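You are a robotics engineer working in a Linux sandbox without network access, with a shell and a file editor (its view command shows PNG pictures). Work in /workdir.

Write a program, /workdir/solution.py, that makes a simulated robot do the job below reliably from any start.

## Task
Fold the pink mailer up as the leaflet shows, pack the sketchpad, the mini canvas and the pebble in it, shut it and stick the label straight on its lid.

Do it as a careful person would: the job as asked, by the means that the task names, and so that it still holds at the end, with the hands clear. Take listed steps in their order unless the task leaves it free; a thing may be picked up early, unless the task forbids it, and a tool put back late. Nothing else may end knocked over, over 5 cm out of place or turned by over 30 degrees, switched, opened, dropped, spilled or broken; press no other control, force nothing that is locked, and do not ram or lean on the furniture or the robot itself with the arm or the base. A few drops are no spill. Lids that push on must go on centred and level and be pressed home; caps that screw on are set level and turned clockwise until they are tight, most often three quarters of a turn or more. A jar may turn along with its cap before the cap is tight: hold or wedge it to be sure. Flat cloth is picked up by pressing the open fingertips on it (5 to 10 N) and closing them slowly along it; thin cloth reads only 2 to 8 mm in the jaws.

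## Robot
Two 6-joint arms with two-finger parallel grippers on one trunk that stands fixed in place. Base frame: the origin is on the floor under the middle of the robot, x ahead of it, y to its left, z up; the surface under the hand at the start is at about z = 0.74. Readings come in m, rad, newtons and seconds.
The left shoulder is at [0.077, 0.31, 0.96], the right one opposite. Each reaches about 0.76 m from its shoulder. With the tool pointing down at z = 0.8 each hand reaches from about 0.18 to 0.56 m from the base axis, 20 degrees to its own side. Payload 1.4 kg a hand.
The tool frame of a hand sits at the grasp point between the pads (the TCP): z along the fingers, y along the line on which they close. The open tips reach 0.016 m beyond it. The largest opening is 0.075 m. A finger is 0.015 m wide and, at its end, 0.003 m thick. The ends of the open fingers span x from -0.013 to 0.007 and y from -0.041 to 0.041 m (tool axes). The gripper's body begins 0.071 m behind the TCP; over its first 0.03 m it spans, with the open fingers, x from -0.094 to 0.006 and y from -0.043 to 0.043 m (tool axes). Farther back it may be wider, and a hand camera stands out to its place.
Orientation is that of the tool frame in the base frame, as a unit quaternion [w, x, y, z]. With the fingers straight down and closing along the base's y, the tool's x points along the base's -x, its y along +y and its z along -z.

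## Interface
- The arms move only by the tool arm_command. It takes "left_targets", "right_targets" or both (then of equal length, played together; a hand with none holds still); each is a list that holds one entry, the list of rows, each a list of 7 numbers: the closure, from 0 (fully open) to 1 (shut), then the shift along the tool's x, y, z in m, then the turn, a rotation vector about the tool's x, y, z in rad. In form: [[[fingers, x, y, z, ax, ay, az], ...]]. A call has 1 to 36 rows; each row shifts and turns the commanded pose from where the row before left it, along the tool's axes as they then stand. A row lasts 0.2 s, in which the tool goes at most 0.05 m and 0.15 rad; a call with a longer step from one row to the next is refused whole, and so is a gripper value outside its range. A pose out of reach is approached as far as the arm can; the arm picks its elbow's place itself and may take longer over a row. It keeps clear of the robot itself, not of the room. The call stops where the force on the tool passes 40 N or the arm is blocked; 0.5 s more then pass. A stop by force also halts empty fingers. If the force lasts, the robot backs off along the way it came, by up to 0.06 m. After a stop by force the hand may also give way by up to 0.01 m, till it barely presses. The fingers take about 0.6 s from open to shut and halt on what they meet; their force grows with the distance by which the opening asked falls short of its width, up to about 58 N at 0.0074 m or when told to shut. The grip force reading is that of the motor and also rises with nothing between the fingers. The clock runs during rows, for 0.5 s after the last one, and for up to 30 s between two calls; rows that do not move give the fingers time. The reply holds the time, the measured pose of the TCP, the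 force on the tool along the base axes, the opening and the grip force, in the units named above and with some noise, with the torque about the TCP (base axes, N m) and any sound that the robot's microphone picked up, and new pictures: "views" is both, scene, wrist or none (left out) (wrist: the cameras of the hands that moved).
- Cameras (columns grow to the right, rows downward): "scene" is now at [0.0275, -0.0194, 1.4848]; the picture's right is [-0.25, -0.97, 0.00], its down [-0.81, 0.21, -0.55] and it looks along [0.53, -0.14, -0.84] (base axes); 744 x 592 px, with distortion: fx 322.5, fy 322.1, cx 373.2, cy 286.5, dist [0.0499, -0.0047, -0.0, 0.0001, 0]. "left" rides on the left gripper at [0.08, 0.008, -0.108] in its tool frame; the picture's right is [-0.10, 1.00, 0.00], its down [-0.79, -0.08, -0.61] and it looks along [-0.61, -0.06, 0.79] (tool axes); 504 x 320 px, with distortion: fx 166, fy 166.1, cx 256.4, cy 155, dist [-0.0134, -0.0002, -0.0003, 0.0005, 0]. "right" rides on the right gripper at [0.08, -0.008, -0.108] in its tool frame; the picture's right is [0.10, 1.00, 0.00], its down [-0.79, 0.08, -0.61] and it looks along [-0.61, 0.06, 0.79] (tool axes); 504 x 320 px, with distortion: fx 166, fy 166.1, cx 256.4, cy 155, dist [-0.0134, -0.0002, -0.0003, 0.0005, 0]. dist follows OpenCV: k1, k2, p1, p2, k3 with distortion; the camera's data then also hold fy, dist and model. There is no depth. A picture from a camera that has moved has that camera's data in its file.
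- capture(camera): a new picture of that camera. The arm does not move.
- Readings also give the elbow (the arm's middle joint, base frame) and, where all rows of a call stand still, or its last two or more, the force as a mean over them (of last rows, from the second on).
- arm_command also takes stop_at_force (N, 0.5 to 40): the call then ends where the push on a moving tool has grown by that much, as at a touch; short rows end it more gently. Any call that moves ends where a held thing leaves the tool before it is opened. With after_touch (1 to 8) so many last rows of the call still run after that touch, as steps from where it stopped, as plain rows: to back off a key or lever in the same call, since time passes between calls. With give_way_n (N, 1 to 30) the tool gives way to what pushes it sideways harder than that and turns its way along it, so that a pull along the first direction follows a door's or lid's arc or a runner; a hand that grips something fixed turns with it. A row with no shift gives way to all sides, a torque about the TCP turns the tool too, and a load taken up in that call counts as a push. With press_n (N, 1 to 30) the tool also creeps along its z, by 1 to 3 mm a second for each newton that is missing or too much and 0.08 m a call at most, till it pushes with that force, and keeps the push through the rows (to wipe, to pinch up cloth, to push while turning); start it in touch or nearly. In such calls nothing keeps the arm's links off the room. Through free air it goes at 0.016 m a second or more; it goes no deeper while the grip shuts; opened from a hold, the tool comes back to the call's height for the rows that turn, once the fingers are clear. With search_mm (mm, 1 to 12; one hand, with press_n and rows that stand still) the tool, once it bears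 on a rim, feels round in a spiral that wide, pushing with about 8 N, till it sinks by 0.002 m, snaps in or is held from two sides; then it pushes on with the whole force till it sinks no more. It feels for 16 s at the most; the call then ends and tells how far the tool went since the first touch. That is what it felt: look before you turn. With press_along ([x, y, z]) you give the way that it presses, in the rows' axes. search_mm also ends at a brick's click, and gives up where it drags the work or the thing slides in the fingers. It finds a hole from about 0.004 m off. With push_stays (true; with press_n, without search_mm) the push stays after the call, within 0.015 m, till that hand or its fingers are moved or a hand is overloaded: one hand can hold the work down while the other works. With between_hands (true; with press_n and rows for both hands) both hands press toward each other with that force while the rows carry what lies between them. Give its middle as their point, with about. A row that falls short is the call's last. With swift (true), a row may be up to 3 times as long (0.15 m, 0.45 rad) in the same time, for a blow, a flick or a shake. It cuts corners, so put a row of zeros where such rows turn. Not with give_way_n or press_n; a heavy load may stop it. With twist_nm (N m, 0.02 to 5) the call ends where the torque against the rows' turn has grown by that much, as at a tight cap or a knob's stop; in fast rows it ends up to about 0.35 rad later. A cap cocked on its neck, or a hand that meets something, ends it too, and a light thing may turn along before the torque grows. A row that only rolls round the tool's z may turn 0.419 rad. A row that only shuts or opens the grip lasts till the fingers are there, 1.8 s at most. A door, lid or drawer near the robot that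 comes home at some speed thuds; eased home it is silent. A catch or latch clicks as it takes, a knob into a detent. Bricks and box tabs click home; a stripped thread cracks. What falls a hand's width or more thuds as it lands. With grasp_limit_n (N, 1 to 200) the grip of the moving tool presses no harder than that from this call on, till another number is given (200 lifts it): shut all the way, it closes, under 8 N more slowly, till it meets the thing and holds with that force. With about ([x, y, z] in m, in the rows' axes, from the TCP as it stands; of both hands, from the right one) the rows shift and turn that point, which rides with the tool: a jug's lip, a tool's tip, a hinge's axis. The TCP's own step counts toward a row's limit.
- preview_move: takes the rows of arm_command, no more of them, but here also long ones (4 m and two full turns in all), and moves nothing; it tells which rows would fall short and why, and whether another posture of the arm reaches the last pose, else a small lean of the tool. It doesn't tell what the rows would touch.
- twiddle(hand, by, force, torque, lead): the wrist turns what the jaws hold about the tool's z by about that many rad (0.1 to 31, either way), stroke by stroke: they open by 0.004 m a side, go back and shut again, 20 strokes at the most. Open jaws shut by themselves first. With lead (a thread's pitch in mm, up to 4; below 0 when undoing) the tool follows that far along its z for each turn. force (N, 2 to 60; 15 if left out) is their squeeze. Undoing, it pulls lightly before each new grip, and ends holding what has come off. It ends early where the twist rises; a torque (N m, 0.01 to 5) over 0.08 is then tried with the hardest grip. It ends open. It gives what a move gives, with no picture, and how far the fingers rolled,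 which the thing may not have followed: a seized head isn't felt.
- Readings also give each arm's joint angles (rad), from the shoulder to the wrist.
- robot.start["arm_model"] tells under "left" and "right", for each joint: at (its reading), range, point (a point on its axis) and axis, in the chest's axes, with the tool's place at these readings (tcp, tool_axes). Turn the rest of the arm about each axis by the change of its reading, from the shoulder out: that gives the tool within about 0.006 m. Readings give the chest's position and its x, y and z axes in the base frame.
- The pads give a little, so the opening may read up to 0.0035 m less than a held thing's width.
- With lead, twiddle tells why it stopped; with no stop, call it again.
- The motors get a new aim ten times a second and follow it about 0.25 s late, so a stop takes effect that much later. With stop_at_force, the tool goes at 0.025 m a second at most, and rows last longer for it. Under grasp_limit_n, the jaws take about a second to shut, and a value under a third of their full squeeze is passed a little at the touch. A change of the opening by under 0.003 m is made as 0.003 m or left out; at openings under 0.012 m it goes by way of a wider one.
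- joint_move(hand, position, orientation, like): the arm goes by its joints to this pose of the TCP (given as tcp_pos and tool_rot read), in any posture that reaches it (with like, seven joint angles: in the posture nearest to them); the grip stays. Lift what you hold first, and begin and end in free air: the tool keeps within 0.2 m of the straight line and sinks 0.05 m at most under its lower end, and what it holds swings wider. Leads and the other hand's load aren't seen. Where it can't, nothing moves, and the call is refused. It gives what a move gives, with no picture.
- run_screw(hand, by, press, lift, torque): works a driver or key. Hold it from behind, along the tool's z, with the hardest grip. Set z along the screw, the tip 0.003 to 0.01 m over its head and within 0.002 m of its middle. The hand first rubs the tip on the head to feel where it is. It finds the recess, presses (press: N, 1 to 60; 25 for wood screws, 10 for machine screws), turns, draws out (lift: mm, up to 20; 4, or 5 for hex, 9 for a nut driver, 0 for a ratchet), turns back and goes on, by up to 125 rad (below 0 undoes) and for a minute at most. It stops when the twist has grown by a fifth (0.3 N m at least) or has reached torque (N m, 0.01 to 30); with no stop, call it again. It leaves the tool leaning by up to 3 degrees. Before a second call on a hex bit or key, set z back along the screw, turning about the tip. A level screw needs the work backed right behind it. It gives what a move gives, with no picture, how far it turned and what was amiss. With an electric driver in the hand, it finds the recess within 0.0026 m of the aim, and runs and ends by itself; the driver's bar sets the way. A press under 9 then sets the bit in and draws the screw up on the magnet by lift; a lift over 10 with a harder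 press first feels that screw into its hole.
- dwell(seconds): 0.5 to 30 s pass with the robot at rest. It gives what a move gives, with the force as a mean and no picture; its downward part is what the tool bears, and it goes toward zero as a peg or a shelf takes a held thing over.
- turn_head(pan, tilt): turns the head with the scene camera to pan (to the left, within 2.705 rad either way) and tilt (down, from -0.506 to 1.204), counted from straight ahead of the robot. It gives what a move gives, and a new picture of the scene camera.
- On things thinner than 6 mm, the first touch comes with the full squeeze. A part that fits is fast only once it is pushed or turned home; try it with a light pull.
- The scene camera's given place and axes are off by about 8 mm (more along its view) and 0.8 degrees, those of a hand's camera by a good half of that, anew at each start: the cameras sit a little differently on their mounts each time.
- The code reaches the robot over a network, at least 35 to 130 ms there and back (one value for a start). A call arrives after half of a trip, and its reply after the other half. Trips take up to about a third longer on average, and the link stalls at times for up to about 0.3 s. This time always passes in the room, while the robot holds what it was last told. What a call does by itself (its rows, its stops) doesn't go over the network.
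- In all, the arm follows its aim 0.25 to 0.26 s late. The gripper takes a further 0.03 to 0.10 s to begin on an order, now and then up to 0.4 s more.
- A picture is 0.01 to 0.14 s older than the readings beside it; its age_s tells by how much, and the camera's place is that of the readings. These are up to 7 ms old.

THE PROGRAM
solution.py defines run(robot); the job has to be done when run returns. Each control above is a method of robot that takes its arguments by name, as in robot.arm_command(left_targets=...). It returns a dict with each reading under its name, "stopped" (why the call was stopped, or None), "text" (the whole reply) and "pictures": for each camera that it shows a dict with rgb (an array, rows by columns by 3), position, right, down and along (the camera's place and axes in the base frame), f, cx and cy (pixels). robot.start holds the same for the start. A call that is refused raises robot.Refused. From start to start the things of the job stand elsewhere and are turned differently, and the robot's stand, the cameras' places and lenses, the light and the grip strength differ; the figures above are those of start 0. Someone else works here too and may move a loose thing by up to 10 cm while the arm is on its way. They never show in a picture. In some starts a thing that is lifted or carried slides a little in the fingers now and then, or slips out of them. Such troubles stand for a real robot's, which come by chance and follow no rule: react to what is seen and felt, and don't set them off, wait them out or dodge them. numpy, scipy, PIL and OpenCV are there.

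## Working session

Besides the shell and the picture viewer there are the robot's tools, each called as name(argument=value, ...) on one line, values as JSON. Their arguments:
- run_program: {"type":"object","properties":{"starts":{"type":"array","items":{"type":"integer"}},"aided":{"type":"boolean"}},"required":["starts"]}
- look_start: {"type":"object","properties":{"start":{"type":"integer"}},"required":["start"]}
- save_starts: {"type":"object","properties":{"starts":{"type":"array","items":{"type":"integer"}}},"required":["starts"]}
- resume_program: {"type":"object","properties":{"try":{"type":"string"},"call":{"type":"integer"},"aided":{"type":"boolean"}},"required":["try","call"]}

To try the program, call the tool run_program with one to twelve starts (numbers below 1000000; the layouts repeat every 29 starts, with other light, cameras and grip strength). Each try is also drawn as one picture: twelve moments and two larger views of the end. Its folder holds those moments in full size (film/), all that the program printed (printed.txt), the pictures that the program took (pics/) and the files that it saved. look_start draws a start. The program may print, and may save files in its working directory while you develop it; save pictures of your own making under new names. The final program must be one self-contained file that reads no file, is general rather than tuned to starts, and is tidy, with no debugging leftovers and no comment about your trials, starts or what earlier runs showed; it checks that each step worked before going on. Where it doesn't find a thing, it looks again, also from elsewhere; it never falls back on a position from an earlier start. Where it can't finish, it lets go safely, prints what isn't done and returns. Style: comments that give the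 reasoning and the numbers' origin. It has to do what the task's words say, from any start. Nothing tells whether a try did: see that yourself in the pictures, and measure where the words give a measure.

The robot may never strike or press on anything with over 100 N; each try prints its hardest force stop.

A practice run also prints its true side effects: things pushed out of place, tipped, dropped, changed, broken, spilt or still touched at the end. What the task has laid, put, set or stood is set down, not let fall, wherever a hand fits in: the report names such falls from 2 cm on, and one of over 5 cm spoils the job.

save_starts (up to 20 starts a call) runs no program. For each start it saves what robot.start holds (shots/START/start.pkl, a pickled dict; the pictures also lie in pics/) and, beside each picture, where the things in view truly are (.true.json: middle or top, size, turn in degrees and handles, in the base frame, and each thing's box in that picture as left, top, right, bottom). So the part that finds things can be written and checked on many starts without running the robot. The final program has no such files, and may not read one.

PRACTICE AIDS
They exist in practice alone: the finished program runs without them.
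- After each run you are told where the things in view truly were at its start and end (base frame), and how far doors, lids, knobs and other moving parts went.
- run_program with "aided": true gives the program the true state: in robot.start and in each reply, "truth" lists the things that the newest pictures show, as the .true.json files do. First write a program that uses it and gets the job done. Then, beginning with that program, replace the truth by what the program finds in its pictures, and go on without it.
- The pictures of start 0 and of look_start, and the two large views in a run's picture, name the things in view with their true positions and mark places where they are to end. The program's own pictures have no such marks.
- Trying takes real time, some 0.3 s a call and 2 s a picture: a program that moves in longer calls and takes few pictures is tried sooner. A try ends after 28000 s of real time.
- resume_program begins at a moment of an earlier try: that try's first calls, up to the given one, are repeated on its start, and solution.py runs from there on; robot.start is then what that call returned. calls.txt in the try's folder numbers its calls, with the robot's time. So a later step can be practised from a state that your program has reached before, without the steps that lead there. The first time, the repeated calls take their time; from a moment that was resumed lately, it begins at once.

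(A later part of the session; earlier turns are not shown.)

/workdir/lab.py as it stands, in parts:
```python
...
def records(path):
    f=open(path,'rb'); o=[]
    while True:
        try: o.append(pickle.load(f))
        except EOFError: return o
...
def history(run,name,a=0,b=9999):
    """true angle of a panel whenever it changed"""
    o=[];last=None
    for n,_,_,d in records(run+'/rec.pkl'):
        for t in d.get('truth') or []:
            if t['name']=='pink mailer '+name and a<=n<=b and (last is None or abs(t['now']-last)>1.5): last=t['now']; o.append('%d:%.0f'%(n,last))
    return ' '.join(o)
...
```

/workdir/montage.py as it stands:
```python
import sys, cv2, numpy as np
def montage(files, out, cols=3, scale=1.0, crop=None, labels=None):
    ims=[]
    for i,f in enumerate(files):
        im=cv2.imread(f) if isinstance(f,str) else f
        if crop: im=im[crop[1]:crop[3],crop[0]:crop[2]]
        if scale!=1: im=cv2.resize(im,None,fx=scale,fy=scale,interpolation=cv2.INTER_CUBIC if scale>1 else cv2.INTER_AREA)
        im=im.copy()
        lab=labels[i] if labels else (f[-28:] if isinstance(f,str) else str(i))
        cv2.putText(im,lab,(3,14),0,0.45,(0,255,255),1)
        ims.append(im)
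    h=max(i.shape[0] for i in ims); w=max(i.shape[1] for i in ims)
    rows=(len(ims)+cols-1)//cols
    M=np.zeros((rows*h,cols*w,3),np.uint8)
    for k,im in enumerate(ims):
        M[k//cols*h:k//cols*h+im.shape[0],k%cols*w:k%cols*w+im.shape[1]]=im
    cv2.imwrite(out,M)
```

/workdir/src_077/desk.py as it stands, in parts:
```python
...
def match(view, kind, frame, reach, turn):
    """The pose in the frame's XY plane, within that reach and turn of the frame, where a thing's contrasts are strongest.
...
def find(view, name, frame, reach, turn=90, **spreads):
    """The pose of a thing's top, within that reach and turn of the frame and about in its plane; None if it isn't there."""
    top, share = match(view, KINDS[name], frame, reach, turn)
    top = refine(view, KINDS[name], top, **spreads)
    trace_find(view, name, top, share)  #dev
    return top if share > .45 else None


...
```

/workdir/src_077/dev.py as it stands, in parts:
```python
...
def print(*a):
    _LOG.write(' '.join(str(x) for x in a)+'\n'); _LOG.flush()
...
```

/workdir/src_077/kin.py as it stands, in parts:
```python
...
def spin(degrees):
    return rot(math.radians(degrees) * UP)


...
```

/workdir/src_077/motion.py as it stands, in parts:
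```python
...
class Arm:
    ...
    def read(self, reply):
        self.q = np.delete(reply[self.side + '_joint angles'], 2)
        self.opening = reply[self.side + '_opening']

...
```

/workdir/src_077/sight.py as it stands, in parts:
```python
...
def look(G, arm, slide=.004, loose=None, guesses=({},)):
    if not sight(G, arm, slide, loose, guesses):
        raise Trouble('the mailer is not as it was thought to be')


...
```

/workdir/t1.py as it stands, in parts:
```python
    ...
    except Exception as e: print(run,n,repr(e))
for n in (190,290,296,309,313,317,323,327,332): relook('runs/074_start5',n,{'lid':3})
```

```bash
cd /workdir && python3 - <<'EOF'
from lab import *
for run in sorted(glob.glob('runs/07[1-4]_start*')):
    if not os.path.exists(run+'/log.txt'): continue
    L=open(run+'/log.txt').read().split('\n'); R={r[0]:r[3] for r in records(run+'/rec.pkl')}
    for i,l in enumerate(L):
        if l.startswith('> roll_side L'):
            k=[x for x in L[i:i+5] if x.startswith('look')]
            if not k: continue
            n=int(re.match(r'look(\d+)',k[0])[1])
            t={x['name'][12:]:x.get('now') for x in R.get(n,{}).get('truth') or []}
            prev=[x for x in L[i-3:i] if ' r [' in x]
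            print(run[5:],n,'front',t.get('front wall'),'back',t.get('back wall'),'|',prev[-1][5:75] if prev else '','|',' '.join(x[:50] for x in L[i:i+10] if x.startswith('shut')))
EOF
awk '/== locking the left/{p=1} p' runs/074_start7/log.txt | grep -v '^ \.' | cut -c1-170 | head -40
```

```text
073_start13 186 front 91.8 back None |  r [91 -4 61] e [0 -4 -1] [-1 0 0] F [2 -0 20] g61.2/0  | shut Li=77 Lo=90 Lt=87 Rfe=95 dm[3 4 -0] 
073_start13 196 front 91.7 back None |  | shut Li=111 Lo=90 Lt=70 Rbe=92 Rfe=96 dm[3 3 -0] 
073_start13 205 front 91.2 back 91.2 |  | shut Lt=75 Rfe=96 dm[2 1 0] 
073_start16 191 front 92.0 back 90.5 |  r [91 -2 60] e [-0 -2 -2] [-1 0 0] F [1 2 19] g60.4/0  | shut Li=63 Lo=89 Lt=98 Rfe=96 dm[2 0 0] 
073_start5 191 front 91.7 back None |  r [93 -3 59] e [2 -3 -3] [-1 -1 0] F [2 -1 17] g60.8/0  | shut Li=63 Lo=89 Lt=98 Rfe=93 dm[-1 -1 -0] 
073_start5 201 front 91.0 back None |  | shut Li=68 Lo=89 Lt=95 dm[-1 -2 -0] 
073_start5 210 front 91.1 back None |  | shut Li=81 Lo=89 Lt=85 dm[0 -0 -1] 
073_start7 172 front 92.3 back None |  r [94 -5 58] e [3 -5 -3] [-2 -1 0] F [1 2 17] g60.8/0  | shut Li=63 Lo=89 Lt=98 Rfe=93 dm[3 -1 -0] 
073_start7 182 front 91.3 back None |  | shut Li=110 Lo=90 Lt=70 Rfe=93 dm[2 -3 -0] 
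073_start8 197 front 92.3 back None |  r [94 -3 57] e [3 -3 -4] [-1 -0 0] F [0 3 18] g60.5/0 stops so far: 1 | shut Li=60 Lo=90 Lt=99 Rfe=93 dm[4 1 1] 
073_start8 238 front 91.1 back None |  r [96 -3 57] e [4 -3 -4] [-1 -1 0] F [1 3 18] g60.4/0 stops so far: 1 | 
074_start13 181 front 92.3 back 92.0 |  r [91 -4 61] e [0 -4 -1] [-1 0 0] F [0 1 18] g61.0/0  | shut Li=22 Lo=69 Lt=82 Rfe=94 dm[2 -0 0] 
074_start13 194 front 92.3 back 91.9 |  | 
074_start16 189 front 92.3 back None |  r [94 -5 58] e [3 -5 -3] [-2 -0 0] F [1 2 19] g60.4/0  | shut Li=110 Lo=90 Lt=70 Rbe=91 Rfe=94 dm[1 -1 -1] 
074_start5 178 front 91.7 back None |  r [95 -4 58] e [3 -4 -3] [-1 -1 -0] F [1 1 18] g60.5/0  | shut Li=112 Lo=90 Lt=68 Rfe=92 dm[-1 -2 0] 
074_start7 169 front 92.0 back None |  r [95 -1 59] e [3 -1 -2] [-1 -0 0] F [1 2 18] g61.0/0  | 
074_start7 209 front 92.2 back None |  r [94 -5 58] e [3 -5 -4] [-2 -0 0] F [-0 0 18] g60.6/0  | shut Lbe=90 Li=113 Lo=90 Lt=67 Rfe=95 dm[-0 -3 -1]
074_start8 188 front 91.5 back None |  r [93 -3 58] e [2 -3 -4] [-1 -1 0] F [0 1 16] g60.9/0  | shut Lbe=90 Li=111 Lo=90 Lt=69 Rfe=94 dm[2 1 0] 
074_start9 204 front 91.5 back None |  r [92 -5 56] e [0 -5 -6] [-1 -0 1] F [1 1 14] g60.4/0  | shut Lbe=90 Li=112 Lo=90 Lt=68 Rbe=91 Rfe=99 dm[1 
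== locking the left side | call 128 t 313 real 386 [386 -173 -61]
> bring_there (0.38 -0.09 -121) ease 0.22 the table's edge 
> drag R 1 1 -8 (0.38 -0.09 -121) ease 0.70 the table's edge 
look130 r  225/24 dm[-2 -0 0] d[0 1 0] h[0 -0 0]0.1 back=-1(-0) Rbe=87(88)
look135 r  213/30 dm[-2 -0 -0] d[-2 -1 1] h[0 0 0]0.1 back=-1(0) Rbe=87(89)
> hold_base L -0.015 -0.025 (-12 -27) 
> raise_wall R 1 1 25 -34 1 ease 0.26 the other arm 
look140 r  212/28 dm[-2 0 -0] d[-0 0 0] h[0 -0 -0]0.0 back=-1(-0) Rbe=87(89)
stroke back=58 dm[2 -0 0] 
look146 r  142/44 dm[-2 -1 -0] d[0 -1 -0] h[-1 0 0]0.0 back=17(18) Rbe=87(89)
stroke back=76 dm[2 0 0] 
look151 r  140/40 dm[-2 -0 -0] d[-0 -0 -0] h[0 0 -0]0.1 back=30(31) Rbe=87(89)
stroke back=87 dm[4 0 -2] 
> hold_ear L -1 -33 
look158 l  183/59 dm[-2 -1 0] d[2 -0 -1] h[1 -0 1]0.3 front=40 back=86(87) lid=2 Lbe=87(89) Lo=24
> capture R 1 6 ease 0.64 the other arm 
look163 r  191/32 dm[-1 4 -0] d[2 -6 4] h[-1 1 0]0.4 front=38(39) back=88(90) Rfe=86(87) Rbe=86
one Rfe=93 dm[3 -6 1] 
> roll_side L -1 -31 44 ease 0.32 the other arm 
look169 l BAD 95/69 dm[-2 5 -2] d[-1 -4 2] h[0 0 -0]0.2 front=90(92) back=90 Lo=24(20) Lt=47(51) Li=15(13)
locking the left side: the mailer is not as it was thought to be
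== looking round | call 169 t 415 real 535 [383 -99 -117]
look175 s  457/13 dm[-1 -1 1] d[1 4 -1] h[0 -1 2]0.1 base=0 front=53 back=41 Lfe=88 Lbe=85 Lo=22 Lt=46 Li=14 Lw=-0 Rfe=86(87) Rbe=86(88) Ro=0(0) Rt=0(-0) Ri=18(20) Rw=-0(
> overview R 0.336 -0.226 -20 
look177 r  318/45 dm[-1 1 0] d[0 1 -0] h[0 -1 0]0.2 
look178 r  320/41 dm[-1 1 0] d[-0 0 -0] h[0 0 -0]0.0 base=1 front=52(53) back=43(45) Lfe=89 Lbe=85 Lo=21 Lt=47 Li=15 Lw=1 Rfe=85(87) Rbe=86(88) Ro=1(0) Rt=1(-0) Ri=19(20)
== locking the left side | call 178 t 435 real 565 [386 -104 -115]
> bring_there (0.4 -0.09 -112) ease 0.06 the other arm 
> drag R 1 1 -8 (0.4 -0.09 -112) 
look180 r  204/47 dm[0 -0 1] d[1 -1 0] h[-0 -0 -0]0.1 back=44(45) Rbe=86(88)
look185 r  192/52 dm[-0 1 0] d[-1 -2 0] h[-0 0 -0]0.1 back=44(45) Rbe=86(89)
> hold_base L -0.015 -0.025 (-12 -27) 
> raise_wall R 1 1 18 -42 1 
look190 r  160/45 dm[0 0 0] d[0 -0 -0] h[0 -0 -0]0.0 back=43(44) Rbe=86(89)
stroke back=92 dm[1 -0 -0] 
> hold_ear L -1 -33 
look198 l  210/57 dm[0 1 0] d[1 1 0] h[-0 -0 -0]0.1 front=54 back=91(92) lid=1 Lbe=86(87) Lo=21
> capture R 1 3 ease 0.35 the other arm 
look203 r  191/26 dm[-1 2 -1] d[2 0 -1] h[0 1 1]0.1 front=52 back=90(92) Rfe=85(87) Rbe=87(88)
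one Lbe=90 Rfe=93 dm[1 -2 1] 
```

```bash
cd /workdir && python3 - <<'EOF'
from lab import *
for run in sorted(glob.glob('runs/07[1-4]_start*')):
    if not os.path.exists(run+'/rec.pkl'): continue
    for n,name,k,d in records(run+'/rec.pkl'):
        if d.get('stopped') and 'left the tool' not in d['stopped']:
            print(run[5:],n,d['stopped'][:260],d.get('left_force'),d.get('right_force'))
R={r[0]:r for r in records('runs/074_start13/rec.pkl')}
for n in (178,194,195,196): print(n,R[n][3].get('right_force'),R[n][3].get('right_tcp_pos'),R[n][3].get('right_opening'))
print(R[196][3]['text'][-600:])
EOF
```

```text
073_start8 33 stopped in row 6 (right hand): the force on the tool passed its limit at 40 N (the readings are from after the stop); the commanded pose is now the measured one [0.2, -0.2, 0.5] [-2.0, 1.3, 2.4]
073_start9 25 stopped in row 13 (right hand): the force on the tool passed its limit at 40 N (the readings are from after the stop); the commanded pose is now the measured one [-0.5, 0.1, -0.2] [-2.4, -0.6, 0.5]
074_start13 196 stopped in row 4 (right hand): the force on the tool passed its limit at 40 N (the readings are from after the stop); the commanded pose is now the measured one [-0.1, 0.6, 1.0] [0.2, 0.2, 0.5]
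178 [0.6, -0.7, 17.7] [0.3203, -0.2812, 0.8145] 0.061
194 None None None
195 [-0.8, -0.1, 17.5] [0.3211, -0.2817, 0.815] 0.0617
196 [0.2, 0.2, 0.5] [0.3188, -0.2839, 0.8171] 0.0612
0.2, 0.2, 0.5]
right_moment: [-0.01, 0.0, 0.03]
right_opening: 0.0612
right_finger_force: 0.0
right_joint angles: [0.147, 0.307, 0.0, 2.162, 0.695, 1.545, -0.635]
right_elbow: [0.1591, -0.2852, 1.212]
left joints allow a turn about the tool's z of: [2.269, -1.745]
chest position: [-0.0001, 0.0001, 0.9602]
chest axes: [[1.0, 0.0, 0.0], [0.0, 1.0, 0.0], [0.0, 0.0, 1.0]]
head pan, tilt: [-0.101, 0.972]
stops so far: 1, the hardest at 40 N
stopped in row 4 (right hand): the force on the tool passed its limit at 40 N (the readings are from after the stop); the commanded pose is now the measured one
```

```bash
cd /workdir && cat src/sight.py | sed -n 1,340p
```

```text
# ---------------------------------------------------------------------------------------------------------- pictures

PINK, GREEN = .07, -.045         # limits of View.hue, which is about 0.13 on the card and -0.09 on the table


class View:
    """A picture with its camera."""

    def __init__(self, picture):
        self.pose = pose(axes(picture['along'], picture['right']), picture['position'])
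        self.focal = np.array([picture['f'], picture.get('fy', picture['f'])])
        self.centre = np.array([picture['cx'], picture['cy']])
        self.distortion = picture.get('dist', (0, 0))
        self.rgb = cv2.GaussianBlur(np.asarray(picture['rgb'], np.float32), (0, 0), .8)
        self.grey = self.rgb.mean(axis=2)
        self.magenta = self.rgb[..., 0] + self.rgb[..., 2] - 2 * self.rgb[..., 1]
        self.hue = self.magenta / (3 * self.grey + 20)

    def stretch(self, p):
        r = (p * p).sum(axis=-1, keepdims=True)
        return 1 + self.distortion[0] * r + self.distortion[1] * r * r

    def pixels(self, points):
        """Where points, given in the camera's frame, show in the picture."""
        p = np.clip(points[..., :2] / np.maximum(points[..., 2:], .01), -2.5, 2.5)
        return self.centre + self.focal * p * self.stretch(p)

    def rays(self, uv):
        p = seen = (np.asarray(uv, float) - self.centre) / self.focal
        for _ in range(5):
            p = seen / self.stretch(p)
        return np.concatenate([p, np.ones_like(p[..., :1])], axis=-1)

    @staticmethod
    def sample(image, uv):
        uv = uv.astype(np.float32)
        return cv2.remap(image, uv[..., 0], uv[..., 1], cv2.INTER_LINEAR, borderMode=cv2.BORDER_REPLICATE)

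    def holds(self, uv):
        return ((uv > 3) & (uv < np.array(self.grey.shape[::-1]) - 4)).all(axis=-1)

    def chart(self, frame, half, cell):
        """A square grid about the origin of the frame's XY plane, and where its points show in the picture."""
        grid = square_grid(half, cell)
        return grid, self.pixels(apply(inv(self.pose) @ frame, np.pad(grid, ((0, 0), (0, 0), (0, 1)))))


def square_grid(half, cell):
    line = cell * np.arange(-round(half / cell), round(half / cell) + 1)
    return np.dstack(np.meshgrid(line, line))


# ------------------------------------------------------------------------------------ laying the model on a picture

def edge_samples(step=.004):
    """Points along all edges: their panel, their place on the flat blank, the normal that leaves the panel, and their kind."""
    samples = []
    for i, name in enumerate(NAMES):
        cuts = PANELS[name][3]
        creases = [(a[-1], b[0]) for a, b in zip(cuts, cuts[1:] + cuts[:1])]
        for kind, chains in (('cut', cuts), ('crease', creases), ('slot', SLOTS * (name == 'base'))):
            for chain in (np.array(chain) / 1000 for chain in chains):
                for a, b in zip(chain, chain[1:]):
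                    n, slot = unit([b[1] - a[1], a[0] - b[0]]), kind == 'slot'
                    if inside(((a + b) / 2 + .001 * n)[None], chain if slot else OUTLINES[i])[0] != slot:
                        n = -n
                    samples += [(i, [*p, 0], [*n, 0], kind) for p in np.linspace(a, b, round(length(b - a) / step - .2) + 2)[1:-1]]
    return map(np.array, zip(*samples))


EDGE_PANEL, EDGE_PLACE, EDGE_NORMAL, EDGE_KIND = edge_samples()
IS_CUT, IS_SLOT = EDGE_KIND == 'cut', EDGE_KIND == 'slot'

Fit = collections.namedtuple('Fit', 'change doubt hits misses')


def each(poses, points):
    return np.einsum('nij,nj->ni', poses[:, :3, :3], points) + poses[:, :3, 3]


def normals(along):
    """Unit vectors square to these directions in a picture."""
    return along[:, ::-1] * [1, -1] / (np.linalg.norm(along, axis=1, keepdims=True) + 1e-9)


def first_hit(poses, rays):
    """How far along each ray from the camera the nearest panel lies (poses in the camera's frame)."""
    depth = np.full(len(rays), np.inf)
    for T, outline in zip(poses, OUTLINES):
        t = T[:3, 3] @ T[:3, 2] / (rays @ T[:3, 2] + 1e-12)
        P = (t[:, None] * rays - T[:3, 3]) @ T[:3, :2]
        hit = (t > .02) & (t < depth) & (P >= outline.min(axis=0)).all(axis=1) & (P <= outline.max(axis=0)).all(axis=1)
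        hit[hit] = inside(P[hit], outline)
        depth[hit] = t[hit]
    return depth


def edges_in_view(view, poses):
    """The samples that should show as a border of pink: their indices, places on the near face and normals in the picture.

    Pink ends where the table lies behind a cut edge or a crease's outside and, less surely, at a slot and where the card's
    brown cut side shows. Also returns which samples are of the first kind.
    """
    T = poses[EDGE_PANEL]
    sight = each(T, EDGE_PLACE)
    facing = -(T[:, :3, 2] * sight).sum(axis=1) / np.linalg.norm(sight, axis=1)
    place = EDGE_PLACE + np.sign(facing)[:, None] * [0, 0, CARD / 2]
    P = each(T, place)
    uv = view.pixels(P)
    along = view.pixels(each(T, place + .001 * np.cross(EDGE_NORMAL, UP))) - uv
    across = view.pixels(each(T, place + .001 * EDGE_NORMAL)) - uv
    normal = normals(along)
    normal *= np.sign((normal * across).sum(axis=1, keepdims=True))
    cut_shows = IS_CUT & (((view.pixels(each(T, 2 * EDGE_PLACE - place)) - uv) * normal).sum(axis=1) > 1.2)
    open_slot = IS_SLOT.copy()
    for s in (-1, 1):
        # An inner wall that is home fills the slots beside it.
        foot = apply(inv(poses[0]) @ poses[NAMES.index(('inner', s))], [s * .2252, 0, 0])
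        open_slot &= (abs(EDGE_PLACE[:, 0] - foot[0]) > .015) | (foot[2] > .015)
    keep = np.flatnonzero((P[:, 2] > .04) & view.holds(uv) & (abs(facing) > .08) & (IS_CUT | IS_SLOT | (facing < 0)))
    outline = np.zeros(len(P), bool)
    outline[keep] = np.isinf(first_hit(poses, view.rays(uv[keep] + 2 * normal[keep]))) & ~IS_SLOT[keep]
    keep = keep[(outline | cut_shows | open_slot)[keep]]
    keep = keep[first_hit(poses, P[keep] / P[keep, 2:]) > P[keep, 2] - .002]
    return keep, place[keep], normal[keep], outline[keep]


def borders(view, uv, normal, reach):
    """How far along each normal (px) the nearest place lies where pink ends; nan if there is none within reach."""
    offsets = np.arange(-reach - 2, reach + 2.5, .5)
    line = uv[:, None] + offsets[:, None] * normal[:, None]
    magenta, hue = view.sample(view.magenta, line), view.sample(view.hue, line)
    fall = magenta[:, 2:-6] - magenta[:, 6:-2]
    before, after = hue[:, :-8], np.minimum(hue[:, 6:-2], hue[:, 8:])
    peak = np.zeros_like(fall, bool)
    peak[:, 1:-1] = (fall[:, 1:-1] >= fall[:, :-2]) & (fall[:, 1:-1] > fall[:, 2:])
    good = peak & (before > PINK) & (after < .62 * before) & (fall > 8) & view.holds(line[:, 4:-4])
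    best = np.where(good, abs(offsets[4:-4]), np.inf).argmin(axis=1).clip(1, fall.shape[1] - 2)
    rows = np.arange(len(uv))
    a, b, c = (fall[rows, best + k] for k in (-1, 0, 1))
    return np.where(good[rows, best], offsets[4 + best] + .25 * (a - c) / np.minimum(a - 2 * b + c, -1e-6), np.nan)


def align(view, poses_for, sigma):
    """Finds the changes, of spread sigma, that lay the model's edges on the picture's, from coarse to fine.

    poses_for(changes) gives the panels' poses in the camera's frame.
    """
    x, count = np.zeros(len(sigma)), len(sigma)
    for reach in (28, 28, 20, 14, 9, 6, 4, 3):
        keep, place, normal, outline = edges_in_view(view, poses_for(x))
        if len(keep) < 20:
            return Fit(x, np.diag(sigma ** 2), 0, 0)

        def image(x):
            return view.pixels(each(poses_for(x)[EDGE_PANEL[keep]], place))

        uv = image(x)
        gap = borders(view, uv, normal, reach)
        seen = np.isfinite(gap)
        J = np.column_stack([100 * ((image(x + .01 * d) - uv) * normal).sum(axis=1) for d in np.diag(sigma)])[seen]
        step, scale = np.zeros(count), reach / 2
        for _ in range(6):
            weight = 1 / (1 + ((gap[seen] - J @ step) / scale) ** 2) ** 2 / (4 * scale ** 2 + 1)
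            H = J.T @ (weight[:, None] * J) + np.eye(count)
            step = np.linalg.solve(H, J.T @ (weight * gap[seen]) - x / sigma)
            scale = max(.8 * scale, .7)
        x = x + step * sigma
    hits = np.zeros(len(keep), bool)
    hits[seen] = abs(gap[seen] - J @ step) < 1.3
    # Where neither pink nor the green table lies on the card's side of an edge, an arm hides it.
    hue = view.sample(view.hue, (image(x) - 1.5 * normal)[None])[0]
    misses = (~hits & ((hue > PINK) | (hue < GREEN))) * np.where(outline, 1, .3)
    INFO[hits.sum(), misses.sum()] = image(x), hits, misses  #dev
    return Fit(x, np.linalg.inv(H) * np.outer(sigma, sigma), hits.sum(), misses.sum())


def cover(view, poses):
    """Pink pixels less green ones within the model's silhouette."""
    mask = np.zeros(view.hue.shape, np.uint8)
    for T, outline in zip(poses, OUTLINES):
        ring = view.pixels(around(outline, .02) @ T[:3, :2].T + T[:3, 3])
        cv2.fillPoly(mask, [np.round(4 * ring).astype(np.int32)], 1, shift=2)
    hue = view.hue[mask > 0]
    return (hue > PINK).sum() - (hue < GREEN).sum()


def snap(view, picture, image, outward, spread, reaches, lead=(0, 0)):
    """Finds the changes, of that spread, that lay an outline where a picture's value falls most steeply.

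    image(changes) gives the outline's pixels. The search goes along their normals, at first from `lead` beside them.
    Also returns the share of the outline that has found an edge.
    """
    x, lead = np.zeros(len(spread)), np.asarray(lead)
    for reach in reaches:
        uv, offsets = image(x), np.arange(-reach, reach + .05, .1)
        line = (uv + lead)[:, None] + offsets[:, None] * outward[:, None]
        fall = view.sample(picture, line - .7 * outward[:, None]) - view.sample(picture, line + .7 * outward[:, None])
        gap = offsets[fall.argmax(axis=1)]
        weight = (fall.max(axis=1) > 6) * view.holds(uv) / (1 + (2.5 * gap / reach) ** 2) ** 2
        J = np.column_stack([100 * ((image(x + .01 * d) - uv) * outward).sum(axis=1) for d in np.diag(spread)])
        x = x + spread * np.linalg.solve(J.T @ (weight[:, None] * J) + np.eye(len(x)), J.T @ (weight * (gap + outward @ lead)) - x / spread)
        lead = np.zeros(2)
    return x, (weight > .5).mean()


# A finger's last 20 mm as its camera sees it: x, distance from the pad's plane, z (mm), and the samples on each stretch.
FINGER = np.array([(-20, .7, -1), (-4, .3, 14.5), (6.5, .25, 16), (6.5, 3.1, 16), (6.5, 6.8, -4)]) / 1000
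FINGER_SAMPLES = (8, 5, 3, 10)


def mount_error(view, tool, opening):
    """The shift of a camera on its hand that lays the fingers' outline on its picture; None if that doesn't show well."""
    place, along = [], []
    for side in (-1, 1):
        points = FINGER * [1, side, 1] + [0, side * opening / 2, 0]
        for a, b, count in zip(points, points[1:], FINGER_SAMPLES):
            place += [a + u * (b - a) for u in (np.arange(count) + .5) / count]
            along += [side * unit(b - a)] * count
    place, along, to_camera = np.array(place), np.array(along), inv(view.pose) @ tool

    def image(shift):
        return view.pixels(apply(to_camera, place - shift))

    normal = normals(image(-.001 * along) - image(0))
    # A coarse search over shifts of the picture comes first, since the mount may be off by more than a fingertip's width.
    light, shifts = np.log(view.grey + 10), square_grid(10, .5).reshape(-1, 2)
    uv = image(0) + shifts[:, None]
    coarse = shifts[np.minimum(view.sample(light, uv + normal) - view.sample(light, uv - normal), .3).sum(axis=1).argmax()]
    shift, share = snap(view, -view.grey, image, normal, np.full(3, .016), [2.5] * 4, coarse)
    return shift if share > .9 else None


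def take_picture(G, arm, towards=None):
    """A view from a hand, or (arm None) from the head turned towards a place, with the camera where it really is.

    Also returns the pose of what carries the camera, and the camera's mount on that.
    """
    if arm is None:
        x, y = towards[:2]
        tilt = min(1.15, math.atan2(1.48 - TABLE, math.hypot(x, y)))
        view = View(G.call('turn_head', pan=math.atan2(y, x), tilt=tilt)['pictures']['scene'])
        carrier, mount = view.pose @ G.head_error, np.eye(4)
    else:
        view = View(G.call('capture', camera=arm.side)['pictures'][arm.side])
        read = view.pose @ inv(arm.mount)
        if arm.opening > .03 and len(arm.mount_errors) < 5 and not arm.load:
            error = mount_error(view, read, arm.opening)
            arm.mount_errors += [] if error is None else [error]
        carrier = read @ inv(linkage(arm.s, arm.q).tool) @ arm.tcp
        mount = pose(p=np.median(arm.mount_errors or [np.zeros(3)], axis=0)) @ arm.mount
    view.pose = carrier @ mount
    return view, carrier, mount


def fit_mailer(box, view, carrier, mount, root, loose, guesses):
    """Fits the carrier's error and the mailer's place (together root times the first nine changes), and the angles.

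    loose gives the spread of the angles that are in doubt. Of the guesses for them, the one that fits best wins.
    """
    sigma = np.r_[np.ones(9), [loose.get(name, .1 if name == 'base' else 1.5) for name in NAMES]]
    results = []
    for guess in guesses:
        angles = np.array([guess.get(name, box.angle[name]) for name in NAMES], float)
        folded = functools.lru_cache(maxsize=4)(lambda change: panel_poses(angles + change))

        def poses_for(x):
            change = root @ x[:9]
            return inv(carrier @ nudge(change) @ mount) @ on_table(*box.place + change[6:]) @ folded(tuple(x[9:]))

        fit = align(view, poses_for, sigma)
        score = fit.hits - fit.misses + cover(view, poses_for(fit.change)) / 15
        results.append((score, fit, angles + fit.change[9:]))
    return max(results, key=lambda result: result[0])[1:]


# What the pictures keep up to date, by its spread at the start: for each arm the joints' offsets and what these leave
# unexplained at the hand, the head camera's error, and the mailer's place. The hand's part wanders between pictures.
DOUBT = np.array(([.008] * 3 + [.07, .035, .045] + [.002] * 3 + [.006] * 3) * 2 + [.008] * 3 + [.015] * 3 + [.02, .02, 5])
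WANDER = np.array([.0007] * 3 + [.003] * 3)


def sight(G, arm, slide=.004, loose=None, guesses=({},), picture=None):
    """One step of a Kalman filter: a picture of the mailer corrects the robot's errors, the place and the angles.

    slide is how far the mailer may have moved since the last one. Returns whether the model could be laid on it.
    """
    if G.rehearsing:
        return True
    if FAKE: return True  #dev
    view, carrier, mount = picture or take_picture(G, arm, G.box.place)
    J, noise = np.zeros((9, len(DOUBT))), np.zeros(len(DOUBT))
    J[6:, 30:], noise[30:] = np.eye(3), (slide, slide, 400 * slide)
    if arm:
        k = 12 * G.arms.index(arm)
        J[:6, k:k + 6] = np.kron(np.eye(2), carrier[:3, :3].T) @ arm.sensitivity()
        J[:6, k + 6:k + 12], noise[k + 6:k + 12] = np.eye(6), WANDER
    else:
        J[:6, 24:30] = np.eye(6)
    G.doubt = G.doubt + np.diag(noise ** 2)
    best = None
    for widen in (0, 4):
        doubt = G.doubt + np.diag((widen * noise) ** 2)
        root = np.linalg.cholesky(J @ doubt @ J.T)
        fit, angles = fit_mailer(G.box, view, carrier, mount, root, loose or {}, guesses)
        if best is None or fit.hits - fit.misses > best[0].hits - best[0].misses + 10:
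            best = fit, angles, doubt, root
        if fit.hits > 4 * fit.misses:
            break
    fit, angles, doubt, root = best
    good = fit.hits > max(50, 2 * fit.misses)
    if good:
        gain = doubt @ J.T @ np.linalg.inv(root.T)
        change = gain @ fit.change[:9]
        G.doubt = doubt - gain @ (np.eye(9) - fit.doubt[:9, :9]) @ gain.T
        G.left.correct(change[:12])
        G.right.correct(change[12:24])
        G.head_error = G.head_error @ nudge(change[24:30])
        G.box.place = G.box.place + change[30:]
        G.box.bend(dict(zip(NAMES, angles)))
    trace_look(G, arm, view, fit, loose or {}, good, root @ fit.change[:9])  #dev
    return good


def look(G, arm, slide=.004, loose=None, guesses=({},)):
    if not sight(G, arm, slide, loose, guesses):
        raise Trouble('the mailer is not as it was thought to be')


def check(G, arm, slide=.004):
    """Looks how the last move has left the creases; a rehearsal takes it that they are as they should be."""
    box = G.box
    box.bend(box.guesses[0])
    look(G, arm, slide, box.loose, box.guesses)
    box.expect({})
```

```bash
cd /workdir && python3 -c "
from lab import *
r='runs/074_start7'
montage([r+'/look158.jpg',r+'/look163.jpg',r+'/look169.jpg',r+'/look209.jpg'],'m1.png',cols=2)
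"; awk '/> hold_ear/{p=1} p' runs/074_start7/log.txt | cut -c1-150 | head -16
```

```text
> hold_ear L -1 -33 
 .157 l [-93 -17 96] e [-0 -2 0] [-0 0 0] F [0 1 0] g32.1/0 
look158 l  183/59 dm[-2 -1 0] d[2 -0 -1] h[1 -0 1]0.3 front=40 back=86(87) lid=2 Lbe=87(89) Lo=24
 .159 l [-90 24 41] e [1 -1 2] [-0 -0 -0] F [0 -1 0] g2.1/56 
 .160 l [-88 15 34] e [3 -7 -1] [-1 -1 -1] F [-1 3 11] g1.9/56 
> capture R 1 6 ease 0.64 the other arm 
 .161 r [92 -19 130] e [0 0 2] [0 0 0] F [-0 1 0] g33.1/0 
 .162 r [96 -97 97] e [4 -1 -2] [-0 -1 0] F [1 -0 -0] g66.1/0 
look163 r  191/32 dm[-1 4 -0] d[2 -6 4] h[-1 1 0]0.4 front=38(39) back=88(90) Rfe=86(87) Rbe=86
 .164 r [96 -37 62] e [4 -4 1] [-1 -1 0] F [1 -0 9] g66.1/0 
one Rfe=93 dm[3 -6 1] 
 .166 r [95 -1 59] e [3 -1 -2] [-1 -0 0] F [1 2 18] g61.0/0 
> roll_side L -1 -31 44 ease 0.32 the other arm 
 .167 l [-92 -28 113] e [0 0 1] [-0 0 0] F [1 0 -1] g32.1/0 
 .168 l [-173 -15 87] e [-0 0 2] [-0 0 -0] F [0 -1 1] g40.1/0 
look169 l BAD 95/69 dm[-2 5 -2] d[-1 -4 2] h[0 0 -0]0.2 front=90(92) back=90 Lo=24(20) Lt=47(51) Li=15(13)
```

View /workdir/m1.png

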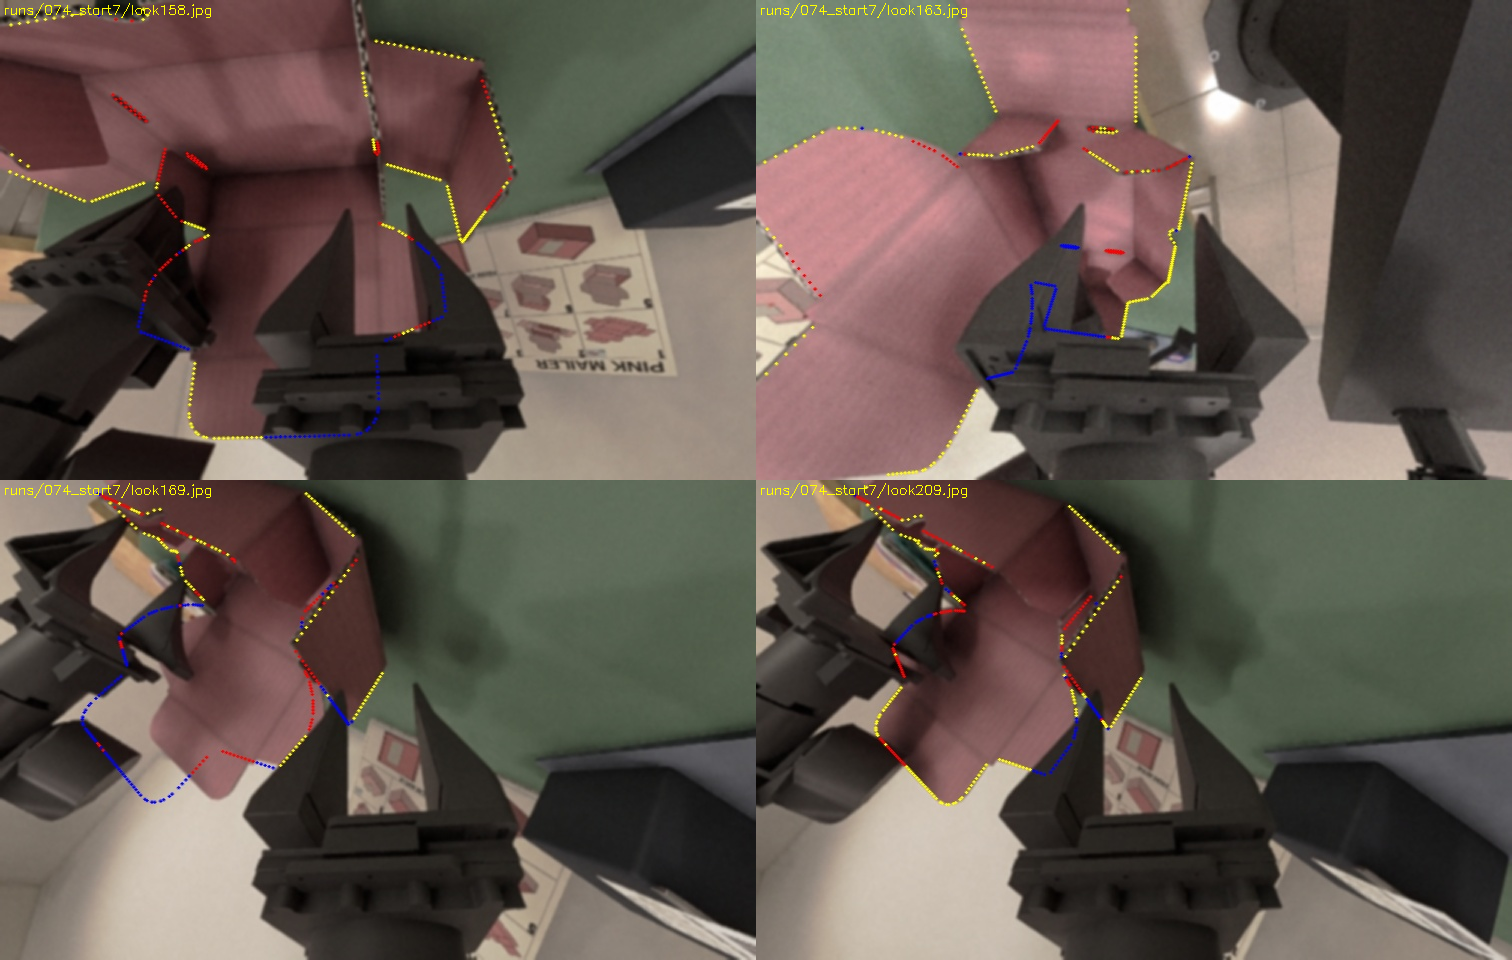

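```bash
cd /workdir && python3 - <<'EOF'
from lab import *
print(history('runs/074_start7','lid',150,215))
R={r[0]:r[3] for r in records('runs/074_start13/rec.pkl')}
S=spin(-130).T
for n in (180,182,183,184,186,187,195): print(n,S@R[n]['left_force'],S@R[n]['left_moment'])
for run in ('runs/074_start5','runs/074_start16','runs/074_start8','runs/074_start9','runs/074_start13'):
    L=open(run+'/log.txt').read().split('\n')
    for i,l in enumerate(L):
        if l.startswith('> roll_side'): print(run[-7:],l[:24],[x[x.find('Lo='):] if 'Lo=' in x else x[x.find('Ro='):] for x in L[i:i+5] if x.startswith('look')][0][:40])
EOF
```

```text
150:0
180 [ 0.08 -2.28  1.3 ] [-0.03  0.02  0.03]
182 [ 0.01 -0.64  0.4 ] [ 0.02  0.03 -0.02]
183 [ -2.17 -10.17  21.8 ] [-0.17 -0.37 -0.18]
184 [-0.53  0.47  1.1 ] [ 0.02 -0.01  0.01]
186 [-0.86 -0.07 12.3 ] [-0.03  0.02  0.01]
187 [-0.11 -1.27 15.7 ] [-0.05 -0.02 -0.01]
195 [0.32 0.4  4.1 ] [-0.14 -0.09  0.06]
_start5 > roll_side L -1 -31 36  Lo=20(20) Lt=49(54) Li=16(11) Rfe=84(92)
_start5 > roll_side R 1 -22 44  Ro=20(20) Rt=48(54) Ri=16(10)
start16 > roll_side L -1 -31 36  Lo=29(30) Lt=47(48) Li=14(13)
start16 > roll_side R 1 -22 44  Ro=26(26) Rt=46(43) Ri=13(17)
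_start8 > roll_side L -1 -31 36  Lo=24(24) Lt=49(53) Li=15(13) Rfe=84(94)
_start8 > roll_side R 1 -22 44  Ro=22(21) Rt=47(51) Ri=15(12)
_start9 > roll_side L -1 -25 44  Lo=24(24) Lt=49(50) Li=15(15) Rfe=87(96)
_start9 > roll_side R 1 -22 44  Ro=24(25) Rt=48(50) Ri=15(12)
start13 > roll_side L -1 -31 36  Lo=23(23) Lt=48(54) Li=16(10)
start13 > roll_side L -1 -31 44  Lo=45(45) Lt=53(56) Li=17(16)
```

```bash
cd /workdir && awk '/== locking the left side \| call 206/{p=1} p' runs/074_start13/log.txt | sed 's/stops so far.*//' | cut -c1-200 | head -48; python3 -c "
from lab import *
r='runs/074_start13'
fs=sorted(glob.glob(r+'/look2*.jpg')); print([f[-7:-4] for f in fs])
montage(fs[2:8],'m1.png',cols=3,scale=.8)"
```

```text
== locking the left side | call 206 t 498 real 675 [332 -82 -125]
> bring_there (0.38 -0.12 -139) ease 0.36 the table's edge 
> drag R 1 1 -8 (0.38 -0.0823 -132) ease 0.42 the table's edge 
 .207 r [94 85 95] e [2 -2 -1] [-0 -0 0] F [0 1 1] g50.0/0 
look208 r  225/49 dm[-19 11 -0] d[-1 -1 0] h[0 0 0]0.2 back=48(49) Rbe=88(90)
 .209 r [90 94 37] e [-0 -2 -0] [-0 0 0] F [1 -0 0] g2.1/57 
 .210 r [91 95 37] e [0 -0 0] [-0 -0 -0] F [1 -1 0] g2.1/57 
 .211 r [75 122 37] e [0 -0 -0] [-0 0 -0] F [1 -1 -0] g2.1/57 
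 .212 r [92 85 98] e [-0 -2 2] [0 -0 0] F [0 -1 -1] g49.8/0 
look213 r  217/55 dm[-16 16 0] d[1 3 -0] h[0 -0 0]0.3 back=48(49) Rbe=88(89)
> drag R 1 1 -8 (0.38 -0.12 -139) ease 0.36 the table's edge 
 .214 r [93 85 98] e [0 -2 2] [-0 0 -0] F [1 -1 0] g49.8/0 
look215 r  233/39 dm[-17 16 0] d[-0 0 0] h[0 -0 0]0.1 back=48(49) Rbe=88(89)
 .216 r [91 93 37] e [1 -2 -0] [-0 -0 0] F [1 -0 0] g2.1/57 
 .217 r [91 95 37] e [1 -1 -0] [-0 -0 0] F [1 -1 0] g2.1/57 
 .218 r [135 110 38] e [2 -1 1] [-0 -0 -0] F [-0 0 -0] g2.1/57 
 .219 r [91 89 99] e [-2 2 2] [0 0 0] F [-1 0 -1] g50.0/0 
look220 r  232/36 dm[-14 18 0] d[0 1 0] h[-0 -0 0]0.2 back=48(48) Rbe=88(90)
> hold_base L -0.015 -0.025 (-12 -27) 
 .221 r [355 181 230] e [-0 0 0] [0 0 -0] F [-0 -0 -0] g50.0/0 
 .222 l [-15 -25 94] e [-0 0 0] [0 0 -0] F [-1 -2 1] g0.0/40 
 .223 l [-13 -30 1] e [2 -5 -3] [-1 0 -0] F [-1 -0 18] g0.0/40 
> raise_wall R 1 1 18 -42 1 ease 0.64 the mailer 
 .224 r [94 49 111] e [1 -2 -1] [-0 -0 0] F [0 0 0] g40.1/0 
look225 r BAD 12/130 dm[-41 73 13] d[2 1 0] h[0 -0 0]0.0 back=48(45) Li=38(54) Rbe=88(90)
locking the left side: the mailer is not as it was thought to be
== looking round | call 225 t 540 real 736 [380 -121 -139]
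 .226 l [-16 -24 95] e [-1 1 1] [0 -0 0] F [-0 1 -1] g0.0/40 
 .227 r [94 44 159] e [1 -0 -2] [0 -0 -0] F [0 -0 0] g60.0/0 
 .228 l [-285 -560 230] e [3 -0 -0] [-0 -0 0] F [-1 1 -0] g0.0/40 
 .229 r [357 179 231] e [1 -1 1] [0 -1 -0] F [-0 0 -1] g60.0/0 
look231 s  290/38 dm[-8 11 -0] d[-6 4 2] h[0 -0 0]0.0 base=41 front=49(50) back=40(42) Lfe=88 Lbe=84 Lo=46 Lt=60 Li=38 Lw=-1 Rfe=85(87) Rbe=87(90) Ro=1(1) Rt=0(-0) Ri=19(20) Rw=1(-0)
> overview R 0.369 -0.311 -20 
 .232 r [99 85 191] e [-0 0 1] [0 -0 -0] F [1 -0 -1] g75.0/0 
look233 r  282/40 dm[-8 12 -0] d[0 1 -0] h[0 -2 -0]0.5 Li=38(54)
look234 r  287/35 dm[-9 13 -0] d[-1 0 0] h[-0 -0 0]0.0 base=42 front=50(50) back=41(42) Lfe=88(86) Lbe=85 Lo=46 Lt=60 Li=38(54) Lw=-1 Rfe=86(87) Rbe=88(90) Ro=2(1) Rt=-1(-0) Ri=18(20) Rw=2(-0)
== locking the left side | call 234 t 561 real 760 [418 -189 -153]
> bring_there (0.38 -0.12 -130) ease 0.42 the table's edge 
> drag R 1 1 -8 (0.38 -0.12 -130) ease 0.44 the table's edge 
 .235 r [93 87 96] e [1 0 -0] [-0 -0 0] F [-1 1 1] g50.0/0 
look236 r  201/34 dm[-10 14 0] d[-0 1 0] h[-0 -0 -0]0.1 back=41(42) Rbe=88(90)
 .237 r [93 94 35] e [2 -2 -2] [-0 -1 0] F [1 -1 1] g2.1/57 
 .238 r [91 94 36] e [1 -1 -1] [-0 -0 -0] F [0 -1 -1] g2.1/57 
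 .239 r [50 45 37] e [1 -1 0] [-0 -0 -0] F [1 0 0] g2.1/57 
 .240 r [93 87 98] e [1 -0 2] [0 0 0] F [0 -0 -0] g49.8/0 
look241 r  207/38 dm[-14 11 1] d[2 -1 -0] h[0 0 0]0.1 back=41(42) Rbe=88(89)
> hold_base L -0.015 -0.025 (-12 -27) 
 .242 r [379 123 231] e [-1 -0 1] [0 0 0] F [-0 0 -1] g49.8/0 
['203', '205', '206', '208', '213', '215', '220', '225', '231', '233', '234', '236', '241', '246']
```

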